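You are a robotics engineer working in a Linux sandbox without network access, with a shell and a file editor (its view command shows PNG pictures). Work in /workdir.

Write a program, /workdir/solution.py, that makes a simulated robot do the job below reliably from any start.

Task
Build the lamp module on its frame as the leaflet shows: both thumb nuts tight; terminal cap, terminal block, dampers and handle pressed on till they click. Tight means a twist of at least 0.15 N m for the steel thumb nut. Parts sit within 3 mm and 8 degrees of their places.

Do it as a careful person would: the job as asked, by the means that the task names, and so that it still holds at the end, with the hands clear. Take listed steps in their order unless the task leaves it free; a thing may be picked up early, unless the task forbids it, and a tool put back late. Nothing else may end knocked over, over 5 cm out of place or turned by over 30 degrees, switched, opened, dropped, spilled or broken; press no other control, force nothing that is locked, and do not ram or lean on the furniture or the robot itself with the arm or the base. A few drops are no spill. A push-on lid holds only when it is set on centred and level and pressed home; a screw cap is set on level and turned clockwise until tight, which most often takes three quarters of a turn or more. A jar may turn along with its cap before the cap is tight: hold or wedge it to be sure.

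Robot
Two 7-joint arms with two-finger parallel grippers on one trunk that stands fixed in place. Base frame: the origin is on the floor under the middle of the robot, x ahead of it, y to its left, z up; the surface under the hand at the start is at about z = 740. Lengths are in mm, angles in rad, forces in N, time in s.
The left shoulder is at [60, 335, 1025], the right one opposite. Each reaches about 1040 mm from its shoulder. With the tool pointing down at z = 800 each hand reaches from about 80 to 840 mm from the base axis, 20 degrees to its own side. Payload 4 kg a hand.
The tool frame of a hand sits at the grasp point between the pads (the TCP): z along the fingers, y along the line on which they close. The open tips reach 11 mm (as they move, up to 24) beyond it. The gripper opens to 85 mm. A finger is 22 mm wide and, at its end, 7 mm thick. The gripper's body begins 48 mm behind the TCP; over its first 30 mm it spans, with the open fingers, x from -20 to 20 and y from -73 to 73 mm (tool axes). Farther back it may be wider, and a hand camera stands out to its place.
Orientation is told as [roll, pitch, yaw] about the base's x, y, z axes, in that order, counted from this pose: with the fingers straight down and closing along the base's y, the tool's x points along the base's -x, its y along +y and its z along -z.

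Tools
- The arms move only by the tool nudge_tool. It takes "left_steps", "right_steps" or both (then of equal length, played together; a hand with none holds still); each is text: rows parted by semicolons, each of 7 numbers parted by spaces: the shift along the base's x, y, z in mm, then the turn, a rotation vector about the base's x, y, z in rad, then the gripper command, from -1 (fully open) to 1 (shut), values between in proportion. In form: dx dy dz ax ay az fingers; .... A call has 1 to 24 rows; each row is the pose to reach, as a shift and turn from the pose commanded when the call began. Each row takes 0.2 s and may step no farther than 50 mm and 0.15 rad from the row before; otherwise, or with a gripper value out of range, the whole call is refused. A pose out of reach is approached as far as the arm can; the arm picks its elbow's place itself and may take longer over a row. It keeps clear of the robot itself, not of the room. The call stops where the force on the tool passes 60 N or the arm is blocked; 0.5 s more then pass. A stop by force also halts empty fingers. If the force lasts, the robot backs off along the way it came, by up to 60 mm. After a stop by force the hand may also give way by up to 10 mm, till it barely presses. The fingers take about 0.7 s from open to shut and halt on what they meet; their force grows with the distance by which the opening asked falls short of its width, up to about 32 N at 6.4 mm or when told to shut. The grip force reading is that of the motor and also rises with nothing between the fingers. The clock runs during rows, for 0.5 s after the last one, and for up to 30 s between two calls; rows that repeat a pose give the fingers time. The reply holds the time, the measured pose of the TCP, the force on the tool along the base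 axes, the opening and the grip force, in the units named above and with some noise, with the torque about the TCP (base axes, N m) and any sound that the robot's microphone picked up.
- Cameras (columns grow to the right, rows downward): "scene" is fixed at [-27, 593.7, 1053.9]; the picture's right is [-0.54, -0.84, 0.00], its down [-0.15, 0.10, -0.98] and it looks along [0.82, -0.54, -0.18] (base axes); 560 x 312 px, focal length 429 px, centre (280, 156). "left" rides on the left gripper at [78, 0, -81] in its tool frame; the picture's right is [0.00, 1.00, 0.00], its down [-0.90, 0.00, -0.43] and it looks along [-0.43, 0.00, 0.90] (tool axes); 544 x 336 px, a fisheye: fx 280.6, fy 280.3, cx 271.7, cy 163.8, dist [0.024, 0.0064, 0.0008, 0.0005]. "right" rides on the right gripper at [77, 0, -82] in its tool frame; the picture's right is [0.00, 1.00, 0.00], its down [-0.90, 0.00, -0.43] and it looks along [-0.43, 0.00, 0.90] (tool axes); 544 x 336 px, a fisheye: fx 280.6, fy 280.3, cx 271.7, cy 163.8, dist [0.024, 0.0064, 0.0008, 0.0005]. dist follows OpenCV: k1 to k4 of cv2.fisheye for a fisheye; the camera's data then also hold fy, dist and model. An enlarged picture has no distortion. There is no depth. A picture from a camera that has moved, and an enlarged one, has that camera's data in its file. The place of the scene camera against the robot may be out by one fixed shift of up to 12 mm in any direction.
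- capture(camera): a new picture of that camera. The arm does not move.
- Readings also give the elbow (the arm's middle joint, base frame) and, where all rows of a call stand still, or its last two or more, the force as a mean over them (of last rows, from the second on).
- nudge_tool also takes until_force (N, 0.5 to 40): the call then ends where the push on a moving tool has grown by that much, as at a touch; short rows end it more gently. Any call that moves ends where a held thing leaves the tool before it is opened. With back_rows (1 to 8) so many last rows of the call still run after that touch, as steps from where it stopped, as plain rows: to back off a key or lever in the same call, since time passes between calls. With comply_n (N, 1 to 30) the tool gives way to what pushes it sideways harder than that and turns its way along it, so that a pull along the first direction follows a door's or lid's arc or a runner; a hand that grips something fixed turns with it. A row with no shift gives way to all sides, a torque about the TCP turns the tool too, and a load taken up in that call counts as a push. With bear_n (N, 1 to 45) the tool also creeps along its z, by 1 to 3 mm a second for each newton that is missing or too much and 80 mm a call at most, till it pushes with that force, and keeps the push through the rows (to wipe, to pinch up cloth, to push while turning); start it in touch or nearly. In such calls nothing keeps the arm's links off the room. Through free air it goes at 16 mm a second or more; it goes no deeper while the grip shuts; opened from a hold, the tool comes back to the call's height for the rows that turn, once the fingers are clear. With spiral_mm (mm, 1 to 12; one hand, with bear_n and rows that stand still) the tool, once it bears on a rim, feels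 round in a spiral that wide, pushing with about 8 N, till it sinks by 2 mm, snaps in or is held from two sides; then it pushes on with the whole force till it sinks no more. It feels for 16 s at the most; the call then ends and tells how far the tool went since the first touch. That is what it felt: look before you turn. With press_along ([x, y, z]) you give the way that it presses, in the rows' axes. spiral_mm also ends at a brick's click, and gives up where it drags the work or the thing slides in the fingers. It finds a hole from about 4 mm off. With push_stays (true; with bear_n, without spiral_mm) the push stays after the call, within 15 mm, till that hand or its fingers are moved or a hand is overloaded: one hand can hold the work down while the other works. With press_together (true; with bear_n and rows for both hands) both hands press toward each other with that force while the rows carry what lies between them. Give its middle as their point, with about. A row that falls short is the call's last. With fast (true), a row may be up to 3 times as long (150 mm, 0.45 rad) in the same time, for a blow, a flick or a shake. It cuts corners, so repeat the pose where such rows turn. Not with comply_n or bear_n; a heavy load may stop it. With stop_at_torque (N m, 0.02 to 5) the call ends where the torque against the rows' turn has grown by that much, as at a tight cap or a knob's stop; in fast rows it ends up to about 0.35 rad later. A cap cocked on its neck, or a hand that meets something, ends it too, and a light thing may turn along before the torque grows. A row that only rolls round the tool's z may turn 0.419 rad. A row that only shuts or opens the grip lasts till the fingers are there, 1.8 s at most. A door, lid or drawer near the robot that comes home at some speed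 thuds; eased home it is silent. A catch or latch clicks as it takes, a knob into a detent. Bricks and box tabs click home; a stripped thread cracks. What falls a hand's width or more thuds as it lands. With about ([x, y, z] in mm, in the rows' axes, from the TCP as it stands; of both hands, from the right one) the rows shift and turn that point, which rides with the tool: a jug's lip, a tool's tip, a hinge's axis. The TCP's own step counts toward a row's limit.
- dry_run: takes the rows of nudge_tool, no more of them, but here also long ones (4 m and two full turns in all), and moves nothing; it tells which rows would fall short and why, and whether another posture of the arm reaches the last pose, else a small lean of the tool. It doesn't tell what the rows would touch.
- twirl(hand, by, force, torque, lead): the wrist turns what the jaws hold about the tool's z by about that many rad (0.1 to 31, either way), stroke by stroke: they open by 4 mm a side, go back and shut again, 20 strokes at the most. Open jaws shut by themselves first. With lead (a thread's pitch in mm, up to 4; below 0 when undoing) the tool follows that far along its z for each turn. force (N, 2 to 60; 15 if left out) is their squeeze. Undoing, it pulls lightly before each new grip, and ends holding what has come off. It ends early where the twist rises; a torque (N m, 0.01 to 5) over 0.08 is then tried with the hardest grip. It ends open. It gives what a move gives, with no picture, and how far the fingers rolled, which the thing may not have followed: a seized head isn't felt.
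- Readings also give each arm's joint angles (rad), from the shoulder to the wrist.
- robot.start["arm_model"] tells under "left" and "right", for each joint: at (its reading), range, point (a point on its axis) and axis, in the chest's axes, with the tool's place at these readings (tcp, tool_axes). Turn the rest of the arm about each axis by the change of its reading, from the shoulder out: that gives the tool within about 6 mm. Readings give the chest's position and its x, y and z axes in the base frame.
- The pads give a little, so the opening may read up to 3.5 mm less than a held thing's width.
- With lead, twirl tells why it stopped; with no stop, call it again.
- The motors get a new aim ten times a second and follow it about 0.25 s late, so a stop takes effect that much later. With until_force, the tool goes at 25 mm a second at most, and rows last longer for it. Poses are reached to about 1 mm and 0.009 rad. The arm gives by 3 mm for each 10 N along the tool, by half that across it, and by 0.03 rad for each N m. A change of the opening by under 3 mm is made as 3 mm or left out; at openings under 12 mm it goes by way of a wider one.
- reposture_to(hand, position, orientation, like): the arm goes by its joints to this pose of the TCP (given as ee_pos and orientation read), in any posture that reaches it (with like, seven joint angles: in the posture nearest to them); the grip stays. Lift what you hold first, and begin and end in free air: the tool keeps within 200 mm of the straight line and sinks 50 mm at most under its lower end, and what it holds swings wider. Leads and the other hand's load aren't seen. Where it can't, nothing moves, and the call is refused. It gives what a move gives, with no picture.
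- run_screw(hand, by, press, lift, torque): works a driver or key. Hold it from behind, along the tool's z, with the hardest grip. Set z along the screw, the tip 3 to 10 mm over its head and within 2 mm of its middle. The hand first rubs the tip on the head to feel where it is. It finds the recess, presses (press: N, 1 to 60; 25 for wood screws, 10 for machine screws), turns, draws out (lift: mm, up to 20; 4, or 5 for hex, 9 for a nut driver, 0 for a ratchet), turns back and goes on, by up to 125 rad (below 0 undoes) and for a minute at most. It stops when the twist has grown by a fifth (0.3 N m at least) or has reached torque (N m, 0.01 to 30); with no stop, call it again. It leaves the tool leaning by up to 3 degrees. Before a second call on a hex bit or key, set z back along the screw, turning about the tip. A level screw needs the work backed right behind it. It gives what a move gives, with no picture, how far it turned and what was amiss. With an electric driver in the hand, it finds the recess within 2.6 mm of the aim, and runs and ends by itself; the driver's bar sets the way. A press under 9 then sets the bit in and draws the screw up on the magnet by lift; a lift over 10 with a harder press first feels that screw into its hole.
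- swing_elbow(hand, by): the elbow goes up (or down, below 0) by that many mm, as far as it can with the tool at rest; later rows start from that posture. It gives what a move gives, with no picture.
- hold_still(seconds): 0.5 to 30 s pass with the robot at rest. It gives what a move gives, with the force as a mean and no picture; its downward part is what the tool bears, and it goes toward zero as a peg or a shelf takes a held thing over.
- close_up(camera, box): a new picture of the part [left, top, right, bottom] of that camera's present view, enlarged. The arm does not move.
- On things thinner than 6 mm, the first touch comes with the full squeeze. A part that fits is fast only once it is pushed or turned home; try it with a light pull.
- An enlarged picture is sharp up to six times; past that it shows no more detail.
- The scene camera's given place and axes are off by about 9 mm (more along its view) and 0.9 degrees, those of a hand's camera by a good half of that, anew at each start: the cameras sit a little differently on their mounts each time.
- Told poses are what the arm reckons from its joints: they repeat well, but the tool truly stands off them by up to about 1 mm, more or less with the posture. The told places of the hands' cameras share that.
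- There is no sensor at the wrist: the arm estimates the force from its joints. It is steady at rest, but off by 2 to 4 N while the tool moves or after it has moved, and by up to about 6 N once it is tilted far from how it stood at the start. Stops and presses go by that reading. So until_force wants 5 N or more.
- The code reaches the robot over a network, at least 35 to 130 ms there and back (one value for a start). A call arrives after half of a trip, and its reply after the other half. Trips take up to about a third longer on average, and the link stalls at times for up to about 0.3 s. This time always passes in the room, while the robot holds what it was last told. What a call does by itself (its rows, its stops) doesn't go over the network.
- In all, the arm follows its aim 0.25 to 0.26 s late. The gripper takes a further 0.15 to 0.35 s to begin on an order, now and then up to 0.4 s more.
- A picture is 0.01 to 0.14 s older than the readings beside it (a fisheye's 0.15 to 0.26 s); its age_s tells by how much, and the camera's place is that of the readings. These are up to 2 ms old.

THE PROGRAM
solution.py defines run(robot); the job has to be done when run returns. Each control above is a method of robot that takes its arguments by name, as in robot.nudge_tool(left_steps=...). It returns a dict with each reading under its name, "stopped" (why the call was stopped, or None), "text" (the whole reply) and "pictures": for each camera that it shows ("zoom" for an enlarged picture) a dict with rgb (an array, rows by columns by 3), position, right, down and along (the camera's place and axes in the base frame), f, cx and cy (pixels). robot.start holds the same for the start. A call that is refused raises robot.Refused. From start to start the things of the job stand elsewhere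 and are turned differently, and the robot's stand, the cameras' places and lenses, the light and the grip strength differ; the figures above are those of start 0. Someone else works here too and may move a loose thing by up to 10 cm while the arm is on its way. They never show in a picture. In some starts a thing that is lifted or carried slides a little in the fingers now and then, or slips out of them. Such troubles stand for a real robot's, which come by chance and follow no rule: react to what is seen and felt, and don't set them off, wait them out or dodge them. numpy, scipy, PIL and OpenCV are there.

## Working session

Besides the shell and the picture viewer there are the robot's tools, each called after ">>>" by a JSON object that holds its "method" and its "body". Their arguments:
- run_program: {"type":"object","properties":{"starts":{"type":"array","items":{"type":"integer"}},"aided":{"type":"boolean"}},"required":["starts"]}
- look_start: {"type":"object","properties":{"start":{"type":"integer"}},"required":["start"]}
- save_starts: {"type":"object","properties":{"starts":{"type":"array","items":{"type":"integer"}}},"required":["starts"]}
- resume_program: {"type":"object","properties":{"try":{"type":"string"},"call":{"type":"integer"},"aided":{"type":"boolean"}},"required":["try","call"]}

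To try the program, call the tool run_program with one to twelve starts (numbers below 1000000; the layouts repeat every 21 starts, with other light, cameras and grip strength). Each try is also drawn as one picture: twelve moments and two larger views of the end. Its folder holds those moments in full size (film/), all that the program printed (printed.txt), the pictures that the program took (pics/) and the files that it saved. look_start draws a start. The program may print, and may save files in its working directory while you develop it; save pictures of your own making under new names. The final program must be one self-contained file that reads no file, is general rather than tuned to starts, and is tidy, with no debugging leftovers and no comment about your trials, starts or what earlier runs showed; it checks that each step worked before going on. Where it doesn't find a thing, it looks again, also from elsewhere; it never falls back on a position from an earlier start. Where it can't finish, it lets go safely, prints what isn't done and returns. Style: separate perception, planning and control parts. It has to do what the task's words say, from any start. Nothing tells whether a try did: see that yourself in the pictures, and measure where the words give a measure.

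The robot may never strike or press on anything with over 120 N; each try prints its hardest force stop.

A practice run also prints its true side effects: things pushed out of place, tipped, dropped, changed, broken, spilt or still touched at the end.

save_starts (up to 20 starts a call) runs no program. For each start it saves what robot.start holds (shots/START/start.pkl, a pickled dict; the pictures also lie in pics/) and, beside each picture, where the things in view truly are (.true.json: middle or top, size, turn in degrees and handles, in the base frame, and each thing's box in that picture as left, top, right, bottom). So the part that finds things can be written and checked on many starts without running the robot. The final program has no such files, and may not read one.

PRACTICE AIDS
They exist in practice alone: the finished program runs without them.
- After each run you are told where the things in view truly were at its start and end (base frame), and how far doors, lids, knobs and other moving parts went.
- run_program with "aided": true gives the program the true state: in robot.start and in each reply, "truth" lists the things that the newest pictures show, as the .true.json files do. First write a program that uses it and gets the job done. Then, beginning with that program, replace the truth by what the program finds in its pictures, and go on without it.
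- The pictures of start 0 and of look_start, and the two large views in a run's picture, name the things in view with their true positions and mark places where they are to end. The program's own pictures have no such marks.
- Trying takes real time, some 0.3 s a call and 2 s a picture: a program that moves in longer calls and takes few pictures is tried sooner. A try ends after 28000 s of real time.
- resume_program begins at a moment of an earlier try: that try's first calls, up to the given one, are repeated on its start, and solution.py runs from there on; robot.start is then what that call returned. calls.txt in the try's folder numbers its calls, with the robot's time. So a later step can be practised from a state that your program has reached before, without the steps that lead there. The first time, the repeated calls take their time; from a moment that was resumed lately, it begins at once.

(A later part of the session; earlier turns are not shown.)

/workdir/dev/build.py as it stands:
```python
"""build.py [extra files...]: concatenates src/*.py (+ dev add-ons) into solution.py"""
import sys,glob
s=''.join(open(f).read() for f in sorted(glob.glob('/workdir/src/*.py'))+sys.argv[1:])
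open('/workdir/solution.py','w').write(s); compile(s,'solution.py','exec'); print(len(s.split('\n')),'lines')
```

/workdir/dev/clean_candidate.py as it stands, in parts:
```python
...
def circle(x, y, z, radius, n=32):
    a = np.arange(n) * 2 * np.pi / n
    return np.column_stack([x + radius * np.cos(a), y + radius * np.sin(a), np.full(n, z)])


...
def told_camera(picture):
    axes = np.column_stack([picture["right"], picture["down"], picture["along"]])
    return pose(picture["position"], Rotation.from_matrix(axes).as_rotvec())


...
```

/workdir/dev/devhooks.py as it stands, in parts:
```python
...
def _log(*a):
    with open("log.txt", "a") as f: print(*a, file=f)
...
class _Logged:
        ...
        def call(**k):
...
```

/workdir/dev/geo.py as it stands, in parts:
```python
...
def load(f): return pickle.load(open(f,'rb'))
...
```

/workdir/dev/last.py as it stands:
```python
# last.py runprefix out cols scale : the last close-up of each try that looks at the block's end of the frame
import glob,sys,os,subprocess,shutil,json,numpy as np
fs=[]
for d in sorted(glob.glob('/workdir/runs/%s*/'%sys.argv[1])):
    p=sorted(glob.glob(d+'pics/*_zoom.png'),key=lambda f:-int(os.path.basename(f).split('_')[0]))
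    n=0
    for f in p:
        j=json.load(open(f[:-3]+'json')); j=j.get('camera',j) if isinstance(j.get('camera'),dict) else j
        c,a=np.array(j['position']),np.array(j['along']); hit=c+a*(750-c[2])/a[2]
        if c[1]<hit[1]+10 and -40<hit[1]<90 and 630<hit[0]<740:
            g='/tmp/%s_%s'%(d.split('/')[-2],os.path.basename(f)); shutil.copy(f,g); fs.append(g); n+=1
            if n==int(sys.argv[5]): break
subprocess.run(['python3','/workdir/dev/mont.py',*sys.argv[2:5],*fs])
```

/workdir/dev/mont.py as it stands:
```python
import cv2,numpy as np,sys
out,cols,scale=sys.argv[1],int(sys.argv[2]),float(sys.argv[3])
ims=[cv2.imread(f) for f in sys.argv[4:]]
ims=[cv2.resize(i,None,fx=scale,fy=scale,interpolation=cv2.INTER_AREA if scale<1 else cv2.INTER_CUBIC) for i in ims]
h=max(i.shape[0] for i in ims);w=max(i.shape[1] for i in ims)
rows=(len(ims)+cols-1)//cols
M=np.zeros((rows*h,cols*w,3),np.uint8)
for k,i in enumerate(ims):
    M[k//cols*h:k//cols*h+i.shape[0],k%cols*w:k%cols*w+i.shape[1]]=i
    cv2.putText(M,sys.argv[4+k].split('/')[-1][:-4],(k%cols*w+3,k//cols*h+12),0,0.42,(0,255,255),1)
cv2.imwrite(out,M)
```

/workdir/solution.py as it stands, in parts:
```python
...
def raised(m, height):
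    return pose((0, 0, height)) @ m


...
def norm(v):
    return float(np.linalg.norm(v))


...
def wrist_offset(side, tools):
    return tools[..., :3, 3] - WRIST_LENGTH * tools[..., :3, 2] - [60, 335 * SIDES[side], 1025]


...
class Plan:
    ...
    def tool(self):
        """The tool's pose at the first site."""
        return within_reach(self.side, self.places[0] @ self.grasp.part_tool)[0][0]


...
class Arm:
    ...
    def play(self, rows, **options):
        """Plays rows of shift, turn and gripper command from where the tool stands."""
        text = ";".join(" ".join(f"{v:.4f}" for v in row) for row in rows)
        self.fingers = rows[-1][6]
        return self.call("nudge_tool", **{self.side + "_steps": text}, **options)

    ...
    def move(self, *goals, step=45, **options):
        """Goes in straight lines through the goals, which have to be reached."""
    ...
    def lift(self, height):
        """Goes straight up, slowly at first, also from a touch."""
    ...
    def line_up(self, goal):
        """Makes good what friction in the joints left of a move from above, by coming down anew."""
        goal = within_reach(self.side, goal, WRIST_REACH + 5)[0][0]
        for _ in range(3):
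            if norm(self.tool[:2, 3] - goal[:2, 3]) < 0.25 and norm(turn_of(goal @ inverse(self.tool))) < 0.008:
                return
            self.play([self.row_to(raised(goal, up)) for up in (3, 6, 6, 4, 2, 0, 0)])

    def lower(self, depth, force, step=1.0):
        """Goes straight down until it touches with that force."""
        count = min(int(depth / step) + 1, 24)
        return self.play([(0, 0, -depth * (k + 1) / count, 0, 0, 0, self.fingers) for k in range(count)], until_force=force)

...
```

>>> {"method": "run_program", "body": {"starts": [99,100,101,102,103,104,105,106,107,108,109,110]}}

```text
start 99: the program ran to its end; ended at 1619 s after 823 calls; force stops 0; side effects: none; picture: runs/036_start99/film.png
truly, at the start (base frame, mm): lamp frame middle [728.0, 59.0, 759.0], turned -59.0 degrees; front glass middle [608.0, 157.0, 745.0], turned -116.0 degrees; vent screen middle [751.0, -148.0, 762.0], turned 4.0 degrees; vent screen middle [754.0, -183.0, 762.0], turned 4.0 degrees; reflector lamp middle [752.0, 203.0, 768.0], turned -83.0 degrees; clamp plate middle [824.0, 321.0, 747.0], turned -111.0 degrees; air duct middle [757.0, -221.0, 764.0], turned 4.0 degrees; hour counter card middle [759.0, -258.0, 762.0], turned 4.0 degrees; steel thumb nut middle [529.0, 209.0, 755.0], turned -121.0 degrees; blue damper middle [569.0, 20.0, 748.0], turned -57.0 degrees; steel thumb nut middle [728.0, 381.0, 755.0], turned -117.0 degrees; blue damper middle [555.0, -122.0, 748.0], turned -101.0 degrees; terminal cap middle [698.0, 253.0, 748.0], turned -106.0 degrees; terminal block middle [799.0, -80.0, 752.0], turned -107.0 degrees; lamp handle middle [555.0, -215.0, 759.0], turned -110.0 degrees; slotted parts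 holder middle [755.0, -203.0, 748.0], turned -86.0 degrees
truly, at the end (base frame, mm): lamp frame middle [703.0, 39.0, 759.0], turned -76.0 degrees; front glass middle [703.0, 43.0, 751.0], turned -76.0 degrees; vent screen middle [668.0, 35.0, 760.0], turned -76.0 degrees; reflector lamp middle [703.0, 43.0, 788.0], turned -76.0 degrees; clamp plate middle [703.0, 43.0, 774.0], turned 103.0 degrees; air duct middle [716.0, -12.0, 762.0], turned 14.0 degrees; hour counter card middle [701.0, -36.0, 760.0], turned 14.0 degrees; steel thumb nut middle [694.0, 80.0, 784.0], turned 154.0 degrees; blue damper middle [660.0, 88.0, 754.0], turned 31.0 degrees; steel thumb nut middle [712.0, 6.0, 784.0], turned -142.0 degrees; blue damper middle [720.0, 103.0, 754.0], turned -87.0 degrees; terminal cap middle [703.0, 43.0, 816.0], turned -93.0 degrees; lamp handle middle [686.0, 111.0, 766.0], turned -76.0 degrees; slotted parts holder middle [756.0, -203.0, 748.0], turned -86.0 degrees
The lamp module is built.

start 100: the program ran to its end; ended at 1445 s after 739 calls; force stops 0; side effects: none; picture: runs/036_start100/film.png
truly, at the start (base frame, mm): lamp frame middle [714.0, 26.0, 759.0], turned -121.0 degrees; front glass middle [648.0, 169.0, 745.0], turned -80.0 degrees; vent screen middle [736.0, -177.0, 762.0], turned 20.0 degrees; vent screen middle [748.0, -210.0, 762.0], turned 20.0 degrees; reflector lamp middle [723.0, 177.0, 768.0], turned -82.0 degrees; clamp plate middle [776.0, 308.0, 747.0], turned -63.0 degrees; air duct middle [761.0, -245.0, 764.0], turned 20.0 degrees; hour counter card middle [774.0, -280.0, 762.0], turned 20.0 degrees; steel thumb nut middle [533.0, 212.0, 755.0], turned -78.0 degrees; blue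 damper middle [566.0, -82.0, 748.0], turned -97.0 degrees; steel thumb nut middle [653.0, 285.0, 755.0], turned -124.0 degrees; blue damper middle [530.0, -95.0, 748.0], turned -67.0 degrees; terminal cap middle [805.0, 195.0, 748.0], turned -109.0 degrees; terminal block middle [715.0, -98.0, 752.0], turned -93.0 degrees; lamp handle middle [543.0, -133.0, 759.0], turned -99.0 degrees; slotted parts holder middle [755.0, -228.0, 748.0], turned -70.0 degrees
truly, at the end (base frame, mm): lamp frame middle [687.0, 37.0, 759.0], turned -102.0 degrees; front glass middle [688.0, 40.0, 751.0], turned -102.0 degrees; vent screen middle [653.0, 47.0, 760.0], turned -102.0 degrees; vent screen middle [722.0, 33.0, 760.0], turned 78.0 degrees; reflector lamp middle [687.0, 40.0, 788.0], turned -12.0 degrees; clamp plate middle [688.0, 39.0, 774.0], turned -102.0 degrees; air duct middle [676.0, -15.0, 762.0], turned 168.0 degrees; hour counter card middle [652.0, -31.0, 760.0], turned 168.0 degrees; steel thumb nut middle [680.0, 3.0, 784.0], turned 171.0 degrees; blue damper middle [668.0, 99.0, 754.0], turned -33.0 degrees; steel thumb nut middle [695.0, 77.0, 784.0], turned 135.0 degrees; blue damper middle [729.0, 86.0, 754.0], turned 56.0 degrees; terminal cap middle [687.0, 40.0, 816.0], turned 150.0 degrees; lamp handle middle [702.0, 108.0, 766.0], turned -102.0 degrees; slotted parts holder middle [755.0, -228.0, 748.0], turned -70.0 degrees
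The lamp module is built.

start 101: the program ran to its end; ended at 1491 s after 763 calls; force stops 0; side effects: none; picture: runs/036_start101/film.png
truly, at the start (base frame, mm): lamp frame middle [679.0, 19.0, 759.0], turned -99.0 degrees; front glass middle [575.0, 136.0, 745.0], turned -71.0 degrees; vent screen middle [772.0, -144.0, 762.0], turned -4.0 degrees; vent screen middle [769.0, -179.0, 762.0], turned -4.0 degrees; reflector lamp middle [799.0, 144.0, 768.0], turned -77.0 degrees; clamp plate middle [702.0, 191.0, 747.0], turned -116.0 degrees; air duct middle [766.0, -217.0, 764.0], turned -4.0 degrees; hour counter card middle [764.0, -254.0, 762.0], turned -4.0 degrees; steel thumb nut middle [529.0, 272.0, 755.0], turned -106.0 degrees; blue damper middle [575.0, -90.0, 748.0], turned -82.0 degrees; steel thumb nut middle [748.0, 361.0, 755.0], turned -66.0 degrees; blue damper middle [681.0, -168.0, 748.0], turned -78.0 degrees; terminal cap middle [776.0, 253.0, 748.0], turned -110.0 degrees; terminal block middle [797.0, -81.0, 752.0], turned -120.0 degrees; lamp handle middle [590.0, -197.0, 759.0], turned -66.0 degrees; slotted parts holder middle [768.0, -199.0, 748.0], turned -94.0 degrees
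truly, at the end (base frame, mm): lamp frame middle [682.0, 21.0, 759.0], turned -98.0 degrees; front glass middle [683.0, 24.0, 751.0], turned -98.0 degrees; vent screen middle [718.0, 19.0, 760.0], turned -98.0 degrees; vent screen middle [648.0, 29.0, 760.0], turned -98.0 degrees; reflector lamp middle [683.0, 24.0, 788.0], turned -98.0 degrees; clamp plate middle [683.0, 24.0, 774.0], turned -98.0 degrees; air duct middle [675.0, -32.0, 762.0], turned -8.0 degrees; hour counter card middle [652.0, -48.0, 760.0], turned -8.0 degrees; steel thumb nut middle [688.0, 62.0, 784.0], turned 145.0 degrees; blue damper middle [660.0, 82.0, 754.0], turned 0.0 degrees; steel thumb nut middle [678.0, -13.0, 784.0], turned -135.0 degrees; blue damper middle [721.0, 73.0, 754.0], turned -42.0 degrees; terminal cap middle [683.0, 24.0, 816.0], turned 152.0 degrees; terminal block middle [692.0, -54.0, 758.0], turned -98.0 degrees; lamp handle middle [693.0, 93.0, 766.0], turned -98.0 degrees; slotted parts holder middle [767.0, -199.0, 748.0], turned -94.0 degrees
Trouble: the damper has not clicked.
The lamp module is built.

start 102: the program ran to its end; ended at 1457 s after 719 calls; force stops 0; side effects: none; picture: runs/036_start102/film.png
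truly, at the start (base frame, mm): lamp frame middle [658.0, 27.0, 759.0], turned -74.0 degrees; front glass middle [615.0, 191.0, 745.0], turned -55.0 degrees; vent screen middle [770.0, -110.0, 762.0], turned -8.0 degrees; vent screen middle [765.0, -144.0, 762.0], turned -8.0 degrees; reflector lamp middle [804.0, 99.0, 768.0], turned -78.0 degrees; clamp plate middle [746.0, 285.0, 747.0], turned -99.0 degrees; air duct middle [760.0, -182.0, 764.0], turned -8.0 degrees; hour counter card middle [755.0, -219.0, 762.0], turned -8.0 degrees; steel thumb nut middle [610.0, 275.0, 755.0], turned -66.0 degrees; blue damper middle [555.0, 9.0, 748.0], turned -84.0 degrees; steel thumb nut middle [673.0, 342.0, 755.0], turned -73.0 degrees; blue damper middle [578.0, -116.0, 748.0], turned -86.0 degrees; terminal cap middle [724.0, 190.0, 748.0], turned -121.0 degrees; terminal block middle [800.0, -46.0, 752.0], turned -127.0 degrees; lamp handle middle [631.0, -240.0, 759.0], turned -113.0 degrees; slotted parts holder middle [762.0, -164.0, 748.0], turned -98.0 degrees
truly, at the end (base frame, mm): lamp frame middle [659.0, 37.0, 759.0], turned -90.0 degrees; front glass middle [659.0, 41.0, 751.0], turned -90.0 degrees; vent screen middle [694.0, 40.0, 760.0], turned -90.0 degrees; vent screen middle [623.0, 40.0, 760.0], turned -90.0 degrees; reflector lamp middle [659.0, 41.0, 788.0], turned -91.0 degrees; clamp plate middle [659.0, 41.0, 774.0], turned -91.0 degrees; air duct middle [658.0, -15.0, 762.0], turned 0.0 degrees; hour counter card middle [639.0, -35.0, 760.0], turned 0.0 degrees; steel thumb nut middle [659.0, 3.0, 784.0], turned -126.0 degrees; blue damper middle [628.0, 95.0, 754.0], turned 7.0 degrees; steel thumb nut middle [659.0, 79.0, 784.0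], turned -159.0 degrees; blue damper middle [690.0, 95.0, 754.0], turned 33.0 degrees; terminal cap middle [659.0, 41.0, 816.0], turned -165.0 degrees; terminal block middle [679.0, -35.0, 758.0], turned -91.0 degrees; lamp handle middle [659.0, 111.0, 766.0], turned -90.0 degrees; slotted parts holder middle [762.0, -164.0, 748.0], turned -98.0 degrees
The lamp module is built.

start 103: the program ran to its end; ended at 1402 s after 727 calls; force stops 0; side effects: none; picture: runs/036_start103/film.png
truly, at the start (base frame, mm): lamp frame middle [688.0, 50.0, 759.0], turned -109.0 degrees; front glass middle [564.0, 78.0, 745.0], turned -113.0 degrees; vent screen middle [743.0, -172.0, 762.0], turned 7.0 degrees; vent screen middle [747.0, -207.0, 762.0], turned 7.0 degrees; reflector lamp middle [744.0, 221.0, 768.0], turned -83.0 degrees; clamp plate middle [702.0, 332.0, 747.0], turned -85.0 degrees; air duct middle [751.0, -244.0, 764.0], turned 7.0 degrees; hour counter card middle [756.0, -281.0, 762.0], turned 7.0 degrees; steel thumb nut middle [593.0, 257.0, 755.0], turned -92.0 degrees; blue damper middle [556.0, -26.0, 748.0], turned -61.0 degrees; steel thumb nut middle [529.0, 255.0, 755.0], turned -72.0 degrees; blue damper middle [632.0, -85.0, 748.0], turned -79.0 degrees; terminal cap middle [816.0, 218.0, 748.0], turned -91.0 degrees; terminal block middle [736.0, -107.0, 752.0], turned -111.0 degrees; lamp handle middle [554.0, -88.0, 759.0], turned -74.0 degrees; slotted parts holder middle [749.0, -227.0, 748.0], turned -83.0 degrees
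truly, at the end (base frame, mm): lamp frame middle [672.0, 53.0, 759.0], turned -97.0 degrees; front glass middle [673.0, 57.0, 751.0], turned -97.0 degrees; vent screen middle [708.0, 53.0, 760.0], turned -96.0 degrees; vent screen middle [637.0, 61.0, 760.0], turned -97.0 degrees; reflector lamp middle [672.0, 57.0, 788.0], turned -97.0 degrees; clamp plate middle [673.0, 56.0, 774.0], turned -97.0 degrees; air duct middle [666.0, 1.0, 762.0], turned -6.0 degrees; hour counter card middle [644.0, -17.0, 760.0], turned -7.0 degrees; steel thumb nut middle [668.0, 19.0, 784.0], turned -176.0 degrees; blue damper middle [648.0, 114.0, 754.0], turned 7.0 degrees; steel thumb nut middle [677.0, 95.0, 784.0], turned -155.0 degrees; blue damper middle [709.0, 107.0, 754.0], turned 49.0 degrees; terminal cap middle [672.0, 57.0, 816.0], turned 157.0 degrees; terminal block middle [684.0, -21.0, 758.0], turned -97.0 degrees; lamp handle middle [680.0, 126.0, 766.0], turned -96.0 degrees; slotted parts holder middle [749.0, -227.0, 748.0], turned -83.0 degrees
The lamp module is built.

start 104: the program ran to its end; ended at 1484 s after 758 calls; force stops 0; side effects: none; picture: runs/036_start104/film.png
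truly, at the start (base frame, mm): lamp frame middle [699.0, 68.0, 759.0], turned -92.0 degrees; front glass middle [615.0, 147.0, 745.0], turned -104.0 degrees; vent screen middle [775.0, -158.0, 762.0], turned -4.0 degrees; vent screen middle [772.0, -193.0, 762.0], turned -4.0 degrees; reflector lamp middle [739.0, 220.0, 768.0], turned -112.0 degrees; clamp plate middle [801.0, 347.0, 747.0], turned -95.0 degrees; air duct middle [769.0, -231.0, 764.0], turned -4.0 degrees; hour counter card middle [767.0, -268.0, 762.0], turned -4.0 degrees; steel thumb nut middle [719.0, 315.0, 755.0], turned -67.0 degrees; blue damper middle [712.0, -58.0, 748.0], turned -119.0 degrees; steel thumb nut middle [551.0, 319.0, 755.0], turned -65.0 degrees; blue damper middle [541.0, -81.0, 748.0], turned -84.0 degrees; terminal cap middle [826.0, 265.0, 748.0], turned -105.0 degrees; terminal block middle [586.0, -65.0, 752.0], turned -101.0 degrees; lamp handle middle [539.0, -133.0, 759.0], turned -116.0 degrees; slotted parts holder middle [771.0, -213.0, 748.0], turned -94.0 degrees
truly, at the end (base frame, mm): lamp frame middle [702.0, 70.0, 759.0], turned -91.0 degrees; front glass middle [702.0, 74.0, 751.0], turned -90.0 degrees; vent screen middle [738.0, 73.0, 760.0], turned -91.0 degrees; vent screen middle [666.0, 74.0, 760.0], turned -91.0 degrees; reflector lamp middle [702.0, 73.0, 788.0], turned -91.0 degrees; clamp plate middle [702.0, 74.0, 774.0], turned 88.0 degrees; air duct middle [701.0, 18.0, 762.0], turned -1.0 degrees; hour counter card middle [681.0, -2.0, 760.0], turned -1.0 degrees; steel thumb nut middle [701.0, 35.0, 784.0], turned -128.0 degrees; blue damper middle [733.0, 127.0, 754.0], turned -45.0 degrees; steel thumb nut middle [702.0, 111.0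, 784.0], turned -152.0 degrees; blue damper middle [671.0, 128.0, 754.0], turned -10.0 degrees; terminal cap middle [702.0, 73.0, 816.0], turned 165.0 degrees; terminal block middle [721.0, -3.0, 758.0], turned -91.0 degrees; lamp handle middle [703.0, 143.0, 766.0], turned -91.0 degrees; slotted parts holder middle [771.0, -214.0, 748.0], turned -94.0 degrees
The lamp module is built.

start 105: the program ran to its end; ended at 1438 s after 728 calls; force stops 0; side effects: none; picture: runs/036_start105/film.png
truly, at the start (base frame, mm): lamp frame middle [716.0, 60.0, 759.0], turned -100.0 degrees; front glass middle [589.0, 195.0, 745.0], turned -60.0 degrees; vent screen middle [732.0, -183.0, 762.0], turned 7.0 degrees; vent screen middle [736.0, -218.0, 762.0], turned 7.0 degrees; reflector lamp middle [688.0, 227.0, 768.0], turned -103.0 degrees; clamp plate middle [792.0, 352.0, 747.0], turned -57.0 degrees; air duct middle [740.0, -255.0, 764.0], turned 7.0 degrees; hour counter card middle [745.0, -292.0, 762.0], turned 7.0 degrees; steel thumb nut middle [536.0, 168.0, 755.0], turned -117.0 degrees; blue damper middle [576.0, -90.0, 748.0], turned -83.0 degrees; steel thumb nut middle [712.0, 386.0, 755.0], turned -94.0 degrees; blue damper middle [633.0, -126.0, 748.0], turned -124.0 degrees; terminal cap middle [845.0, 163.0, 748.0], turned -98.0 degrees; terminal block middle [803.0, -67.0, 752.0], turned -56.0 degrees; lamp handle middle [557.0, -155.0, 759.0], turned -73.0 degrees; slotted parts holder middle [738.0, -238.0, 748.0], turned -83.0 degrees
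truly, at the end (base frame, mm): lamp frame middle [687.0, 56.0, 759.0], turned -99.0 degrees; front glass middle [687.0, 60.0, 751.0], turned -99.0 degrees; vent screen middle [723.0, 54.0, 760.0], turned -99.0 degrees; vent screen middle [652.0, 65.0, 760.0], turned -99.0 degrees; reflector lamp middle [687.0, 60.0, 788.0], turned -9.0 degrees; clamp plate middle [687.0, 60.0, 774.0], turned -99.0 degrees; air duct middle [678.0, 5.0, 762.0], turned -9.0 degrees; hour counter card middle [655.0, -12.0, 760.0], turned -9.0 degrees; steel thumb nut middle [693.0, 97.0, 784.0], turned 131.0 degrees; blue damper middle [665.0, 118.0, 754.0], turned -15.0 degrees; steel thumb nut middle [681.0, 22.0, 784.0], turned -155.0 degrees; blue damper middle [726.0, 108.0, 754.0], turned -73.0 degrees; terminal cap middle [687.0, 60.0, 816.0], turned 178.0 degrees; terminal block middle [695.0, -18.0, 758.0], turned -98.0 degrees; lamp handle middle [698.0, 129.0, 766.0], turned -99.0 degrees; slotted parts holder middle [738.0, -238.0, 748.0], turned -83.0 degrees
The lamp module is built.

start 106: the program ran to its end; ended at 1394 s after 721 calls; force stops 0; side effects: none; picture: runs/036_start106/film.png
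truly, at the start (base frame, mm): lamp frame middle [693.0, 31.0, 759.0], turned -62.0 degrees; front glass middle [561.0, 85.0, 745.0], turned -117.0 degrees; vent screen middle [758.0, -178.0, 762.0], turned -2.0 degrees; vent screen middle [757.0, -213.0, 762.0], turned -2.0 degrees; reflector lamp middle [746.0, 177.0, 768.0], turned -105.0 degrees; clamp plate middle [790.0, 308.0, 747.0], turned -94.0 degrees; air duct middle [755.0, -251.0, 764.0], turned -2.0 degrees; hour counter card middle [754.0, -288.0, 762.0], turned -2.0 degrees; steel thumb nut middle [673.0, 297.0, 755.0], turned -85.0 degrees; blue damper middle [593.0, -114.0, 748.0], turned -104.0 degrees; steel thumb nut middle [592.0, 332.0, 755.0], turned -55.0 degrees; blue damper middle [565.0, -164.0, 748.0], turned -105.0 degrees; terminal cap middle [858.0, 119.0, 748.0], turned -70.0 degrees; terminal block middle [650.0, -136.0, 752.0], turned -90.0 degrees; lamp handle middle [665.0, -230.0, 759.0], turned -54.0 degrees; slotted parts holder middle [756.0, -233.0, 748.0], turned -92.0 degrees
truly, at the end (base frame, mm): lamp frame middle [674.0, 41.0, 759.0], turned -79.0 degrees; front glass middle [673.0, 45.0, 751.0], turned -79.0 degrees; vent screen middle [708.0, 51.0, 760.0], turned -79.0 degrees; vent screen middle [639.0, 37.0, 760.0], turned -79.0 degrees; reflector lamp middle [674.0, 44.0, 788.0], turned -79.0 degrees; clamp plate middle [674.0, 44.0, 774.0], turned 101.0 degrees; air duct middle [684.0, -10.0, 762.0], turned 11.0 degrees; hour counter card middle [669.0, -34.0, 760.0], turned 12.0 degrees; steel thumb nut middle [666.0, 82.0, 784.0], turned -169.0 degrees; blue damper middle [632.0, 91.0, 754.0], turned -92.0 degrees; steel thumb nut middle [681.0,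 7.0, 784.0], turned -131.0 degrees; blue damper middle [693.0, 103.0, 754.0], turned -139.0 degrees; terminal cap middle [674.0, 44.0, 816.0], turned -164.0 degrees; terminal block middle [708.0, -26.0, 758.0], turned -79.0 degrees; lamp handle middle [659.0, 113.0, 766.0], turned -79.0 degrees; slotted parts holder middle [756.0, -233.0, 748.0], turned -92.0 degrees
The lamp module is built.

start 107: the program ran to its end; ended at 1659 s after 861 calls; force stops 0; side effects: none; picture: runs/036_start107/film.png
truly, at the start (base frame, mm): lamp frame middle [729.0, 22.0, 759.0], turned -98.0 degrees; front glass middle [621.0, 175.0, 745.0], turned -100.0 degrees; vent screen middle [748.0, -180.0, 762.0], turned -6.0 degrees; vent screen middle [744.0, -215.0, 762.0], turned -6.0 degrees; reflector lamp middle [605.0, 84.0, 768.0], turned -80.0 degrees; clamp plate middle [764.0, 310.0, 747.0], turned -111.0 degrees; air duct middle [741.0, -253.0, 764.0], turned -6.0 degrees; hour counter card middle [737.0, -289.0, 762.0], turned -6.0 degrees; steel thumb nut middle [644.0, 270.0, 755.0], turned -101.0 degrees; blue damper middle [543.0, -41.0, 748.0], turned -74.0 degrees; steel thumb nut middle [597.0, 374.0, 755.0], turned -67.0 degrees; blue damper middle [577.0, -93.0, 748.0], turned -108.0 degrees; terminal cap middle [689.0, 167.0, 748.0], turned -94.0 degrees; terminal block middle [621.0, -22.0, 752.0], turned -98.0 degrees; lamp handle middle [656.0, -195.0, 759.0], turned -66.0 degrees
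truly, at the end (base frame, mm): lamp frame middle [706.0, 36.0, 759.0], turned -93.0 degrees; front glass middle [706.0, 40.0, 751.0], turned -94.0 degrees; vent screen middle [742.0, 38.0, 760.0], turned -93.0 degrees; vent screen middle [670.0, 42.0, 760.0], turned -94.0 degrees; reflector lamp middle [706.0, 40.0, 788.0], turned -3.0 degrees; clamp plate middle [707.0, 39.0, 774.0], turned 87.0 degrees; air duct middle [703.0, -16.0, 762.0], turned -4.0 degrees; hour counter card middle [681.0, -35.0, 760.0], turned -4.0 degrees; steel thumb nut middle [708.0, 78.0, 784.0], turned 174.0 degrees; blue damper middle [678.0, 96.0, 754.0], turned 14.0 degrees; steel thumb nut middle [704.0, 2.0, 784.0], turned -128.0 degrees; blue damper middle [740.0, 92.0, 754.0], turned 39.0 degrees; terminal cap middle [706.0, 40.0, 816.0], turned -83.0 degrees; terminal block middle [722.0, -37.0, 758.0], turned -93.0 degrees; lamp handle middle [710.0, 110.0, 766.0], turned -93.0 degrees; slotted parts holder middle [742.0, -235.0, 748.0], turned -96.0 degrees
Trouble: the damper is not where it was.
The lamp module is built.

start 108: the program ran to its end; ended at 1409 s after 719 calls; force stops 0; side effects: none; picture: runs/036_start108/film.png
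truly, at the start (base frame, mm): lamp frame middle [682.0, 60.0, 759.0], turned -102.0 degrees; front glass middle [625.0, 231.0, 745.0], turned -62.0 degrees; vent screen middle [754.0, -183.0, 762.0], turned 13.0 degrees; vent screen middle [762.0, -217.0, 762.0], turned 13.0 degrees; reflector lamp middle [689.0, 198.0, 768.0], turned -92.0 degrees; clamp plate middle [713.0, 362.0, 747.0], turned -61.0 degrees; air duct middle [771.0, -254.0, 764.0], turned 13.0 degrees; hour counter card middle [779.0, -290.0, 762.0], turned 13.0 degrees; steel thumb nut middle [533.0, 267.0, 755.0], turned -69.0 degrees; blue damper middle [590.0, 6.0, 748.0], turned -70.0 degrees; steel thumb nut middle [629.0, 375.0, 755.0], turned -74.0 degrees; blue damper middle [545.0, -120.0, 748.0], turned -66.0 degrees; terminal cap middle [795.0, 149.0, 748.0], turned -104.0 degrees; terminal block middle [657.0, -76.0, 752.0], turned -109.0 degrees; lamp handle middle [628.0, -257.0, 759.0], turned -122.0 degrees; slotted parts holder middle [767.0, -236.0, 748.0], turned -77.0 degrees
truly, at the end (base frame, mm): lamp frame middle [678.0, 50.0, 759.0], turned -95.0 degrees; front glass middle [678.0, 53.0, 751.0], turned -95.0 degrees; vent screen middle [642.0, 56.0, 760.0], turned -95.0 degrees; vent screen middle [713.0, 50.0, 760.0], turned 85.0 degrees; reflector lamp middle [678.0, 53.0, 788.0], turned -95.0 degrees; clamp plate middle [678.0, 52.0, 774.0], turned -95.0 degrees; air duct middle [673.0, -2.0, 762.0], turned 175.0 degrees; hour counter card middle [652.0, -21.0, 760.0], turned 175.0 degrees; steel thumb nut middle [681.0, 91.0, 784.0], turned -154.0 degrees; blue damper middle [652.0, 110.0, 754.0], turned 2.0 degrees; steel thumb nut middle [675.0, 15.0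, 784.0], turned -160.0 degrees; blue damper middle [713.0, 104.0, 754.0], turned 125.0 degrees; terminal cap middle [678.0, 53.0, 816.0], turned 162.0 degrees; terminal block middle [691.0, -24.0, 758.0], turned -95.0 degrees; lamp handle middle [684.0, 123.0, 766.0], turned -95.0 degrees; slotted parts holder middle [766.0, -236.0, 748.0], turned -76.0 degrees
The lamp module is built.

start 109: the program ran to its end; ended at 1469 s after 760 calls; force stops 0; side effects: none; picture: runs/036_start109/film.png
truly, at the start (base frame, mm): lamp frame middle [725.0, 67.0, 759.0], turned -72.0 degrees; front glass middle [561.0, 106.0, 745.0], turned -98.0 degrees; vent screen middle [762.0, -116.0, 762.0], turned -9.0 degrees; vent screen middle [756.0, -151.0, 762.0], turned -9.0 degrees; reflector lamp middle [716.0, 209.0, 768.0], turned -94.0 degrees; clamp plate middle [750.0, 319.0, 747.0], turned -71.0 degrees; air duct middle [750.0, -188.0, 764.0], turned -9.0 degrees; hour counter card middle [744.0, -225.0, 762.0], turned -9.0 degrees; steel thumb nut middle [567.0, 221.0, 755.0], turned -124.0 degrees; blue damper middle [614.0, -74.0, 748.0], turned -76.0 degrees; steel thumb nut middle [532.0, 314.0, 755.0], turned -88.0 degrees; blue damper middle [605.0, -198.0, 748.0], turned -106.0 degrees; terminal cap middle [836.0, 217.0, 748.0], turned -123.0 degrees; terminal block middle [556.0, -5.0, 752.0], turned -62.0 degrees; lamp handle middle [537.0, -139.0, 759.0], turned -58.0 degrees; slotted parts holder middle [753.0, -170.0, 748.0], turned -99.0 degrees
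truly, at the end (base frame, mm): lamp frame middle [699.0, 50.0, 759.0], turned -88.0 degrees; front glass middle [700.0, 54.0, 751.0], turned -87.0 degrees; vent screen middle [735.0, 55.0, 760.0], turned -88.0 degrees; vent screen middle [664.0, 52.0, 760.0], turned -87.0 degrees; reflector lamp middle [699.0, 53.0, 788.0], turned 2.0 degrees; clamp plate middle [700.0, 53.0, 774.0], turned -88.0 degrees; air duct middle [702.0, -2.0, 762.0], turned 2.0 degrees; hour counter card middle [683.0, -24.0, 760.0], turned 3.0 degrees; steel thumb nut middle [701.0, 16.0, 784.0], turned 172.0 degrees; blue damper middle [666.0, 106.0, 754.0], turned 17.0 degrees; steel thumb nut middle [698.0, 92.0, 784.0], turned 179.0 degrees; blue damper middle [728.0, 109.0, 754.0], turned -15.0 degrees; terminal cap middle [699.0, 53.0, 816.0], turned 135.0 degrees; terminal block middle [723.0, -22.0, 758.0], turned -88.0 degrees; lamp handle middle [696.0, 123.0, 766.0], turned -87.0 degrees; slotted parts holder middle [753.0, -169.0, 748.0], turned -99.0 degrees
The lamp module is built.

start 110: the program ran to its end; ended at 1526 s after 751 calls; force stops 0; side effects: none; picture: runs/036_start110/film.png
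truly, at the start (base frame, mm): lamp frame middle [666.0, 55.0, 759.0], turned -118.0 degrees; front glass middle [664.0, 198.0, 745.0], turned -79.0 degrees; vent screen middle [769.0, -154.0, 762.0], turned -3.0 degrees; vent screen middle [767.0, -189.0, 762.0], turned -3.0 degrees; reflector lamp middle [829.0, 104.0, 768.0], turned -108.0 degrees; clamp plate middle [810.0, 317.0, 747.0], turned -99.0 degrees; air duct middle [765.0, -227.0, 764.0], turned -3.0 degrees; hour counter card middle [763.0, -264.0, 762.0], turned -3.0 degrees; steel thumb nut middle [568.0, 271.0, 755.0], turned -127.0 degrees; blue damper middle [574.0, -122.0, 748.0], turned -91.0 degrees; steel thumb nut middle [550.0, 322.0, 755.0], turned -127.0 degrees; blue damper middle [545.0, -45.0, 748.0], turned -105.0 degrees; terminal cap middle [740.0, 235.0, 748.0], turned -91.0 degrees; terminal block middle [791.0, -56.0, 752.0], turned -121.0 degrees; lamp handle middle [637.0, -215.0, 759.0], turned -96.0 degrees; slotted parts holder middle [766.0, -209.0, 748.0], turned -93.0 degrees
truly, at the end (base frame, mm): lamp frame middle [663.0, 49.0, 759.0], turned -99.0 degrees; front glass middle [664.0, 52.0, 751.0], turned -99.0 degrees; vent screen middle [699.0, 46.0, 760.0], turned -98.0 degrees; vent screen middle [628.0, 58.0, 760.0], turned -99.0 degrees; reflector lamp middle [664.0, 52.0, 788.0], turned -99.0 degrees; clamp plate middle [663.0, 53.0, 774.0], turned 81.0 degrees; air duct middle [656.0, -3.0, 762.0], turned -9.0 degrees; hour counter card middle [633.0, -20.0, 760.0], turned -8.0 degrees; steel thumb nut middle [658.0, 15.0, 784.0], turned 169.0 degrees; blue damper middle [702.0, 101.0, 754.0], turned 97.0 degrees; steel thumb nut middle [669.0, 90.0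, 784.0], turned 142.0 degrees; blue damper middle [641.0, 110.0, 754.0], turned -22.0 degrees; terminal cap middle [664.0, 52.0, 816.0], turned -130.0 degrees; terminal block middle [672.0, -26.0, 758.0], turned -99.0 degrees; lamp handle middle [674.0, 121.0, 766.0], turned -99.0 degrees; slotted parts holder middle [767.0, -209.0, 748.0], turned -93.0 degrees
The lamp module is built.
```

```bash
cd /workdir; python3 dev/last.py 036_start99 /tmp/a.png 2 0.6 2; python3 dev/last.py 036_start100 /tmp/b.png 2 0.6 2; python3 - <<'E'
import glob,os,cv2,numpy as np
rows=[]
for s,f in ((99,'/tmp/a.png'),(100,'/tmp/b.png')):
    p=sorted(glob.glob(f'runs/036_start{s}/pics/*_zoom.png'),key=lambda f:int(os.path.basename(f).split('_')[0]))
    a=cv2.imread(f); i=cv2.imread(p[-2]); i=cv2.resize(i,(a.shape[0],a.shape[0]),interpolation=cv2.INTER_AREA); rows.append(np.hstack([a,i]))
cv2.imwrite('/tmp/m.png',np.vstack(rows))
E
```

```text
(no output)
```

View /tmp/m.png

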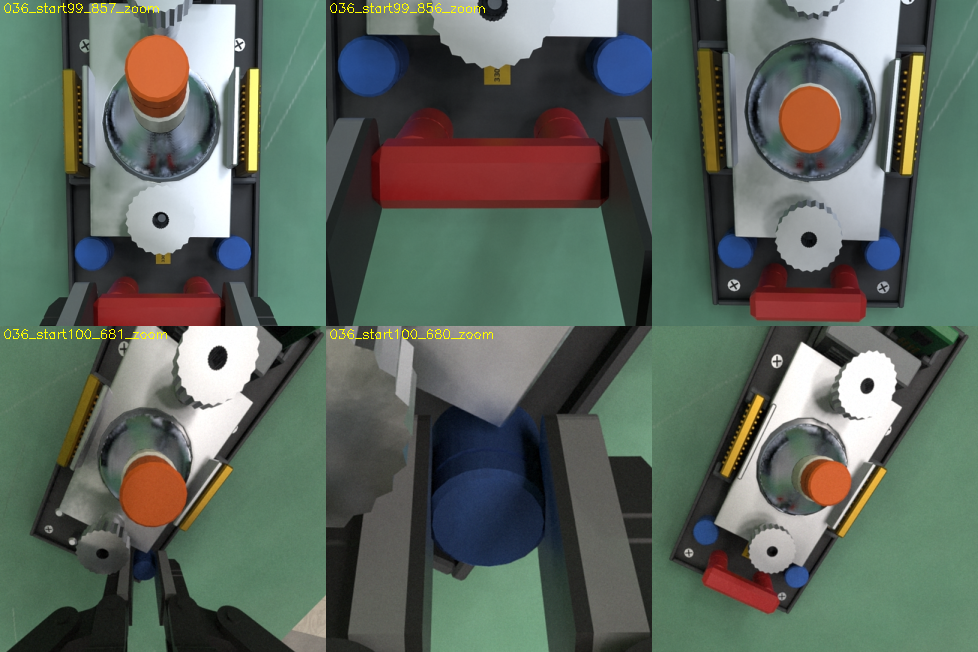

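```bash
cd /workdir && cat > dev/last.py <<'E'
# last.py out run_start,x,y,deg ... : the last two close-ups that hold the block's seat (frame's true end pose given), cropped, seat's top drawn
import glob,sys,os,json,cv2,numpy as np
tiles=[]
for arg in sys.argv[2:]:
    d,x,y,a=arg.split(','); a=np.radians(float(a)); R=np.array([[np.cos(a),-np.sin(a),0],[np.sin(a),np.cos(a),0],[0,0,1]])
    top=np.array([R@[72.5+u,20+v,770]+[float(x),float(y),0] for u,v in ((-7.5,-12),(7.5,-12),(7.5,12),(-7.5,12))]); n=0
    for f in sorted(glob.glob(f'/workdir/runs/{d}/pics/*_zoom.png'),key=lambda f:-int(os.path.basename(f).split('_')[0])):
        j=json.load(open(f[:-3]+'json')); q=(top-j['position'])@np.array([j['right'],j['down'],j['along']]).T
        px=q[:,:2]/q[:,2:]*j['f']+[j['cx'],j['cy']]; im=cv2.imread(f)
        if px.min()>0 and (px.max(0)<im.shape[1::-1]).all() and j['position'][1]<float(y)+20:
            for p in px: cv2.circle(im,tuple(p.round().astype(int).tolist()),2,(255,0,255),-1)
            s=int(np.ptp(px,axis=0).max()*3); t=cv2.resize(cv2.getRectSubPix(im,(s,s),tuple(px.mean(0))),(240,240))
            cv2.putText(t,d[4:]+' '+os.path.basename(f)[:4],(3,12),0,0.42,(0,255,255),1); tiles.append(t); n+=1
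            if n==2: break
cv2.imwrite(sys.argv[1],np.hstack(tiles))
E
python3 dev/last.py /tmp/m.png 036_start99,703,39,-76 036_start100,687,37,-102
```

```text
(no output)
```

View /tmp/m.png

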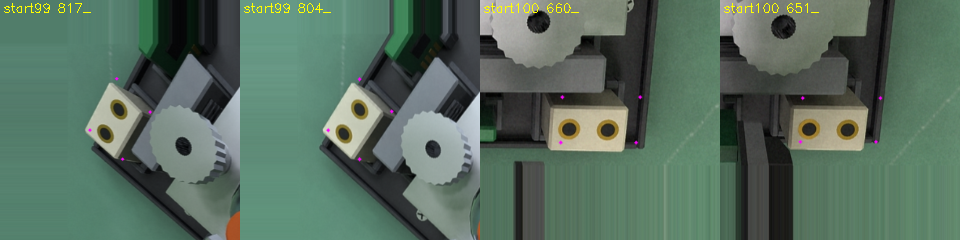

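```bash
cd /workdir; cat > dev/hits.py <<'E'
# hits.py run : per picture the call number and camera height, runs of far views marked
import glob,sys,os,json,numpy as np
d='/workdir/runs/'+sys.argv[1]; calls=[int(l.split()[0]) for l in open(d+'/calls.txt') if 'close_up' in l]
fs=sorted(glob.glob(d+'/pics/*_zoom.json'),key=lambda f:int(os.path.basename(f).split('_')[0])); out=[]; last=None
for n,f in zip(calls,fs):
    j=json.load(open(f)); c,a=np.array(j['position']),np.array(j['along']); h=c+a*(750-c[2])/a[2]
    tag='far' if c[2]>1010 else '%d,%d'%(round(c[0]/60)*60,round(c[1]/60)*60)
    if tag!=last: out.append([n,os.path.basename(f).split('_')[0],tag,0])
    out[-1][3]+=1; last=tag
print(' '.join('#%d/p%s:%s x%d;'%tuple(o) for o in out if o[3]>=int(sys.argv[2])))
E
python3 dev/hits.py 036_start99 7; python3 dev/hits.py 036_start101 7; grep -h "^    press" runs/028_*/log.txt runs/024_*/log.txt | python3 -c "
import sys,numpy as np
F=[]
for l in sys.stdin:
    w=l.split()[1:]; z=[float(x.rstrip('*').split(',')[2]) for x in w]; F.append((max(z),any('*' in x for x in w)))
print(len(F),sorted([(int(f),int(c)) for f,c in F])[-25:],[f for f,c in F if not c])"
```

```text
#5/p006:far x13; #107/p129:780,60 x8; #228/p264:720,0 x8; #332/p379:720,60 x14; #481/p538:720,0 x7; #594/p654:780,-60 x14; #694/p756:720,60 x8; #740/p803:660,60 x8; #787/p851:720,60 x8;
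#5/p006:far x13; #209/p244:660,0 x8; #330/p379:720,60 x8; #436/p492:660,-60 x7; #512/p570:720,0 x8; #629/p690:780,120 x8; #668/p730:far x9;
113 [(24, 1), (24, 1), (24, 1), (24, 1), (24, 1), (25, 1), (25, 1), (25, 1), (25, 1), (25, 1), (25, 1), (26, 1), (26, 1), (26, 1), (27, 1), (27, 1), (28, 0), (28, 1), (28, 1), (28, 1), (29, 1), (30, 1), (31, 1), (31, 1), (32, 1)] [28.0]
```

```bash
cd /workdir && sed -n 636,668p runs/036_start101/calls.txt | awk '{printf "%s:%s:%s ", $1,$2,substr($4,1,2)}'; echo; ls runs/036_start101/pics | grep png | awk -F_ '$1>=690 && $1<=731' | tr '\n' ' '; echo; grep -B8 -A3 "blocked" runs/028_start96/log.txt | cut -c1-330
```

```text
636:1303.0:nu 637:1305.0:nu 638:1307.0:nu 639:1311.8:nu 640:1313.1:nu 641:1315.3:nu 642:1316.4:ho 643:1316.5:cl 644:1316.8:cl 645:1318.3:nu 646:1319.5:nu 647:1321.5:nu 648:1323.1:nu 649:1325.1:nu 650:1327.1:nu 651:1329.1:nu 652:1332.1:nu 653:1333.5:nu 654:1334.9:nu 655:1336.3:nu 656:1337.7:nu 657:1339.1:nu 658:1340.5:nu 659:1342.0:nu 660:1343.9:nu 661:1346.4:nu 662:1348.1:nu 663:1349.2:ho 664:1349.3:cl 665:1349.7:cl 666:1353.2:nu 667:1354.3:ho 668:1354.4:cl 
690_zoom.png 691_zoom.png 695_zoom.png 696_zoom.png 704_zoom.png 705_zoom.png 725_zoom.png 726_zoom.png 730_zoom.png 
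      #632 t=1203.0 r nudge {'until_force': 8} pos=[704.5, 106.6, 778.8] yaw=-2.498 F=[-2.4, 0.4, 0.3] T=[0.06, -0.42, -0.01] gap=14.9 ["stopped in row 22 (right hand): the force on the tool changed by as much as was asked; the commanded pose now lies on the row's li"]
      fit@636 frame (666.20 56.56 740.06 | -0.000 -0.001 -1.707) d=[ 0.42 -0.04  0.06] turn=[ 0.001 -0.     0.006] s=0.67
      fit@637 damper (703.78 105.89 747.71 | 0.001 0.003 -1.707) d=[-0.45  0.05  0.55] turn=[-0.004  0.001 -0.   ] s=0.85
  IN_SEAT #637 damper (0.01 -0.45 1.58 | -0.004 0.001 -0.000)
    entered? True [0.45 1.58 0.  ]
  PRESS_HOME #637 t=1207 right damper(703.78 105.89 747.71 | 0.001 0.003 -1.707) (-54.00 31.00 6.00 | 0.000 0.000 0.000)
    line_up [ 0.63  0.23 -0.26] -> [-0.27  0.23  0.34] [-0.003  0.003 -0.   ] in 3
      #645 t=1223.1 r nudge {'until_force': 6} pos=[707.1, 109.4, 789.1] yaw=-2.356 F=[-0.5, 1.6, -0.1] T=[-0.14, -0.16, -0.03] gap=0.0 ["stopped in row 12 (right hand): the force on the tool changed by as much as was asked; the commanded pose now lies on the row's li"]
      #653 t=1234.3 r nudge {} pos=[706.5, 110.0, 789.2] yaw=-2.354 F=[-0.9, 1.4, 1.8] T=[-0.05, -0.38, -0.06] gap=0.0 ['stops so far: 1', 'stopped in row 4 (right hand): the arm was blocked; the commanded pose is now the measured one']
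    press -1,0,4 -1,0,7 0,1,10 0,2,14 -1,1,19 -1,0,23 -2,-1,28 -0,-0,2
      #654 t=1236.7 r nudge {} pos=[707.4, 110.0, 873.8] yaw=-2.354 F=[0.0, 3.1, -0.3] T=[-0.37, -0.04, -0.25] gap=0.0 ['stops so far: 1']
      #655 t=1238.2 r nudge {} pos=[707.5, 110.0, 873.6] yaw=-2.354 F=[0.0, 3.1, -0.3] T=[-0.39, -0.04, -0.26] gap=63.4 ['stops so far: 1']
```

```bash
cd /workdir && P=runs/036_start101/pics; python3 dev/mont.py /tmp/m.png 4 0.45 $P/704_zoom.png $P/705_zoom.png $P/725_zoom.png $P/726_zoom.png; grep -E "^#(64[5-9]|65[0-3]) " runs/028_start96/all.txt | cut -c1-130; grep -h "^    press" runs/028_start96/log.txt | cut -c1-200; grep -n "nudge" runs/036_start101/calls.txt | awk '$1+0>700 && $1+0<745 {printf "%.1f ", $2-p; p=$2}'
```

```text
#645 t=1223.1 r nudge {'until_force': 6} pos=[707.1, 109.4, 789.1] yaw=-2.356 F=[-0.5, 1.6, -0.1] T=[-0.14, -0.16, -0.03] gap=0.0 
#646 t=1224.4 r nudge {} pos=[707.0, 109.2, 788.9] yaw=-2.356 F=[-1.1, 1.9, 4.0] T=[-0.15, -0.19, -0.08] gap=0.0 []
#647 t=1225.8 r nudge {} pos=[707.0, 109.2, 788.9] yaw=-2.356 F=[-1.4, 1.6, 7.1] T=[-0.16, -0.23, -0.1] gap=0.0 []
#648 t=1227.1 r nudge {} pos=[706.4, 109.2, 788.8] yaw=-2.356 F=[-0.2, 2.5, 10.0] T=[-0.21, -0.24, -0.15] gap=0.0 []
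#649 t=1228.5 r nudge {} pos=[707.0, 109.8, 788.3] yaw=-2.354 F=[-0.2, 3.2, 14.3] T=[-0.26, -0.23, -0.17] gap=0.0 []
#650 t=1229.8 r nudge {} pos=[707.0, 109.7, 788.3] yaw=-2.354 F=[-1.6, 2.5, 18.7] T=[-0.29, -0.19, -0.17] gap=0.0 []
#651 t=1231.2 r nudge {} pos=[706.9, 109.7, 788.2] yaw=-2.354 F=[-1.8, 1.7, 22.5] T=[-0.32, -0.19, -0.17] gap=0.0 []
#652 t=1232.5 r nudge {} pos=[706.7, 109.8, 788.2] yaw=-2.354 F=[-2.1, 0.9, 27.6] T=[-0.35, -0.15, -0.17] gap=0.0 []
#653 t=1234.3 r nudge {} pos=[706.5, 110.0, 789.2] yaw=-2.354 F=[-0.9, 1.4, 1.8] T=[-0.05, -0.38, -0.06] gap=0.0 ['stops so far: 1
    press 0,-1,6 -0,0,10 0,2,14* 3,1,-2
    press -0,1,5 -1,1,9 1,0,13* 0,0,-2
    press 0,-1,5 1,-1,12 -1,-1,18 -3,2,24* 0,0,-1
    press -1,0,4 -1,0,7 0,1,10 0,2,14 -1,1,19 -1,0,23 -2,-1,28 -0,-0,2
    press -0,-1,6 0,1,10 3,1,14 -1,0,21 -2,1,25* 0,-2,-1
    press 1,1,5 -0,1,11 0,2,17 1,2,23* 3,4,2
1391.1 1.6 2.6 1.6 2.7 1.5 1.4 1.4 1.5 1.4 2.3 2.4 1.7 3.1 5.0 2.4 2.0 1.7 2.8 4.5 3.6 1.9 3.8 2.0 2.1 4.5 1.2 2.2 
```

View /tmp/m.png

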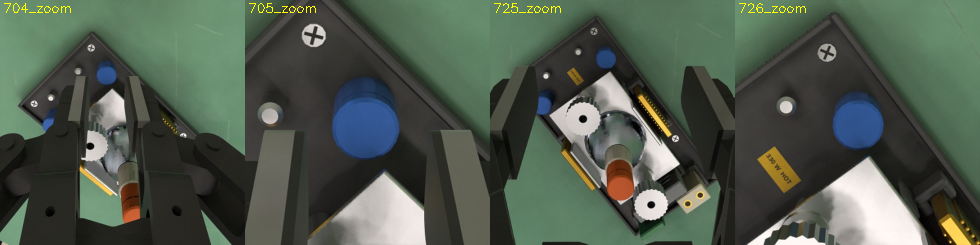

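```bash
cd /workdir && python3 - <<'E'
import glob,re,numpy as np,collections
D=collections.defaultdict(list)
for f in sorted(glob.glob('runs/0[12][0-9]_*/log.txt')):
    k=None
    for l in open(f):
        m=re.match(r'\s+PRESS_HOME #\d+ t=\d+ (\w+) ([a-z ]+)\((\S+)',l)
        if m: k=(m.group(2),m.group(1)); x=float(m.group(3))
        if l.startswith('    press ') and k:
            w=l.split()[1:]; z=[float(v.rstrip('*').split(',')[2]) for v in w]
            i=[n for n,v in enumerate(w) if '*' in v]
            n=i[0] if i else len(w)-2
            if n>=1: D[k].append((z[n],n+1,z[n-1]/n))
for k,v in sorted(D.items()):
    v=np.array(v); print(k,len(v),'F at click',np.percentile(v[:,0],[0,50,90,100]).round(),'steps',np.bincount(v[:,1].astype(int)),'N/step',np.percentile(v[:,2],[0,50,100]).round(1))
E
```

```text
('damper', 'left') 76 F at click [ 3. 20. 28. 43.] steps [ 0  0  1 26 28 14  3  2  1  1] N/step [3. 5. 6.]
('damper', 'right') 6 F at click [ 3. 23. 29. 30.] steps [0 0 0 0 1 1 1 2 0 1] N/step [3.8 3.9 4.3]
('handle', 'left') 25 F at click [13. 19. 26. 32.] steps [ 0  0  0  5 12  7  1] N/step [4.  5.  5.7]
('handle', 'right') 14 F at click [11. 21. 26. 29.] steps [0 0 0 3 2 4 4 1] N/step [3.5 4.  5. ]
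('terminal block', 'left') 4 F at click [15. 21. 25. 26.] steps [0 0 0 0 1 2 1] N/step [3.3 4.3 4.5]
('terminal block', 'right') 36 F at click [12. 18. 28. 30.] steps [ 0  0  0  7 17  6  6] N/step [4.  4.6 5.5]
('terminal cap', 'left') 43 F at click [13. 20. 25. 28.] steps [ 0  0  0  9 17 13  4] N/step [3.7 5.  5.5]
```

```bash
cd /workdir && cp solution.py dev/clean_14of14.py; cat > dev/x11.py <<'E'
# dev: continue a stepwise press with bear_n
def _run(robot):
    arm = Arm(robot, "right"); arm.fingers = 1.0; home = arm.tool.copy()
    for steps, force, rows in ((6, 40, 10), (6, 45, 10), (0, 45, 15)):
        arm.lift(10); arm.move(raised(home, 3), step=4); arm.line_up(raised(home, 3)); arm.lower(12, 6)
        idle, total = arm.force, np.zeros(3)
        outward = wrist_offset(arm.side, arm.tool)[:2] / norm(wrist_offset(arm.side, arm.tool)[:2])
        for _ in range(steps):
            step = np.append(0.35 * (arm.force - idle)[:2] - 0.25 * 4.5 * outward, -4.5)
            arm.play([(*step * share, 0, 0, 0, 1) for share in (0.5, 1, 1, 1)]); total += step
        way = total if steps else np.append(-0.25 * outward, -1)
        r = arm.play([(0, 0, 0, 0, 0, 0, 1)] * rows, bear_n=force, press_along=[float(v) for v in way / norm(way)])
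        _log("BEAR", total.round(1), [l for l in r["text"].splitlines() if not l.startswith(("left", "chest", "truth"))])
        arm.call("hold_still", seconds=0.5)
        arm.lift(50)
E
python3 dev/build.py dev/devhooks.py dev/x11.py && python3 -c "import solution"
```

```text
2350 lines
```

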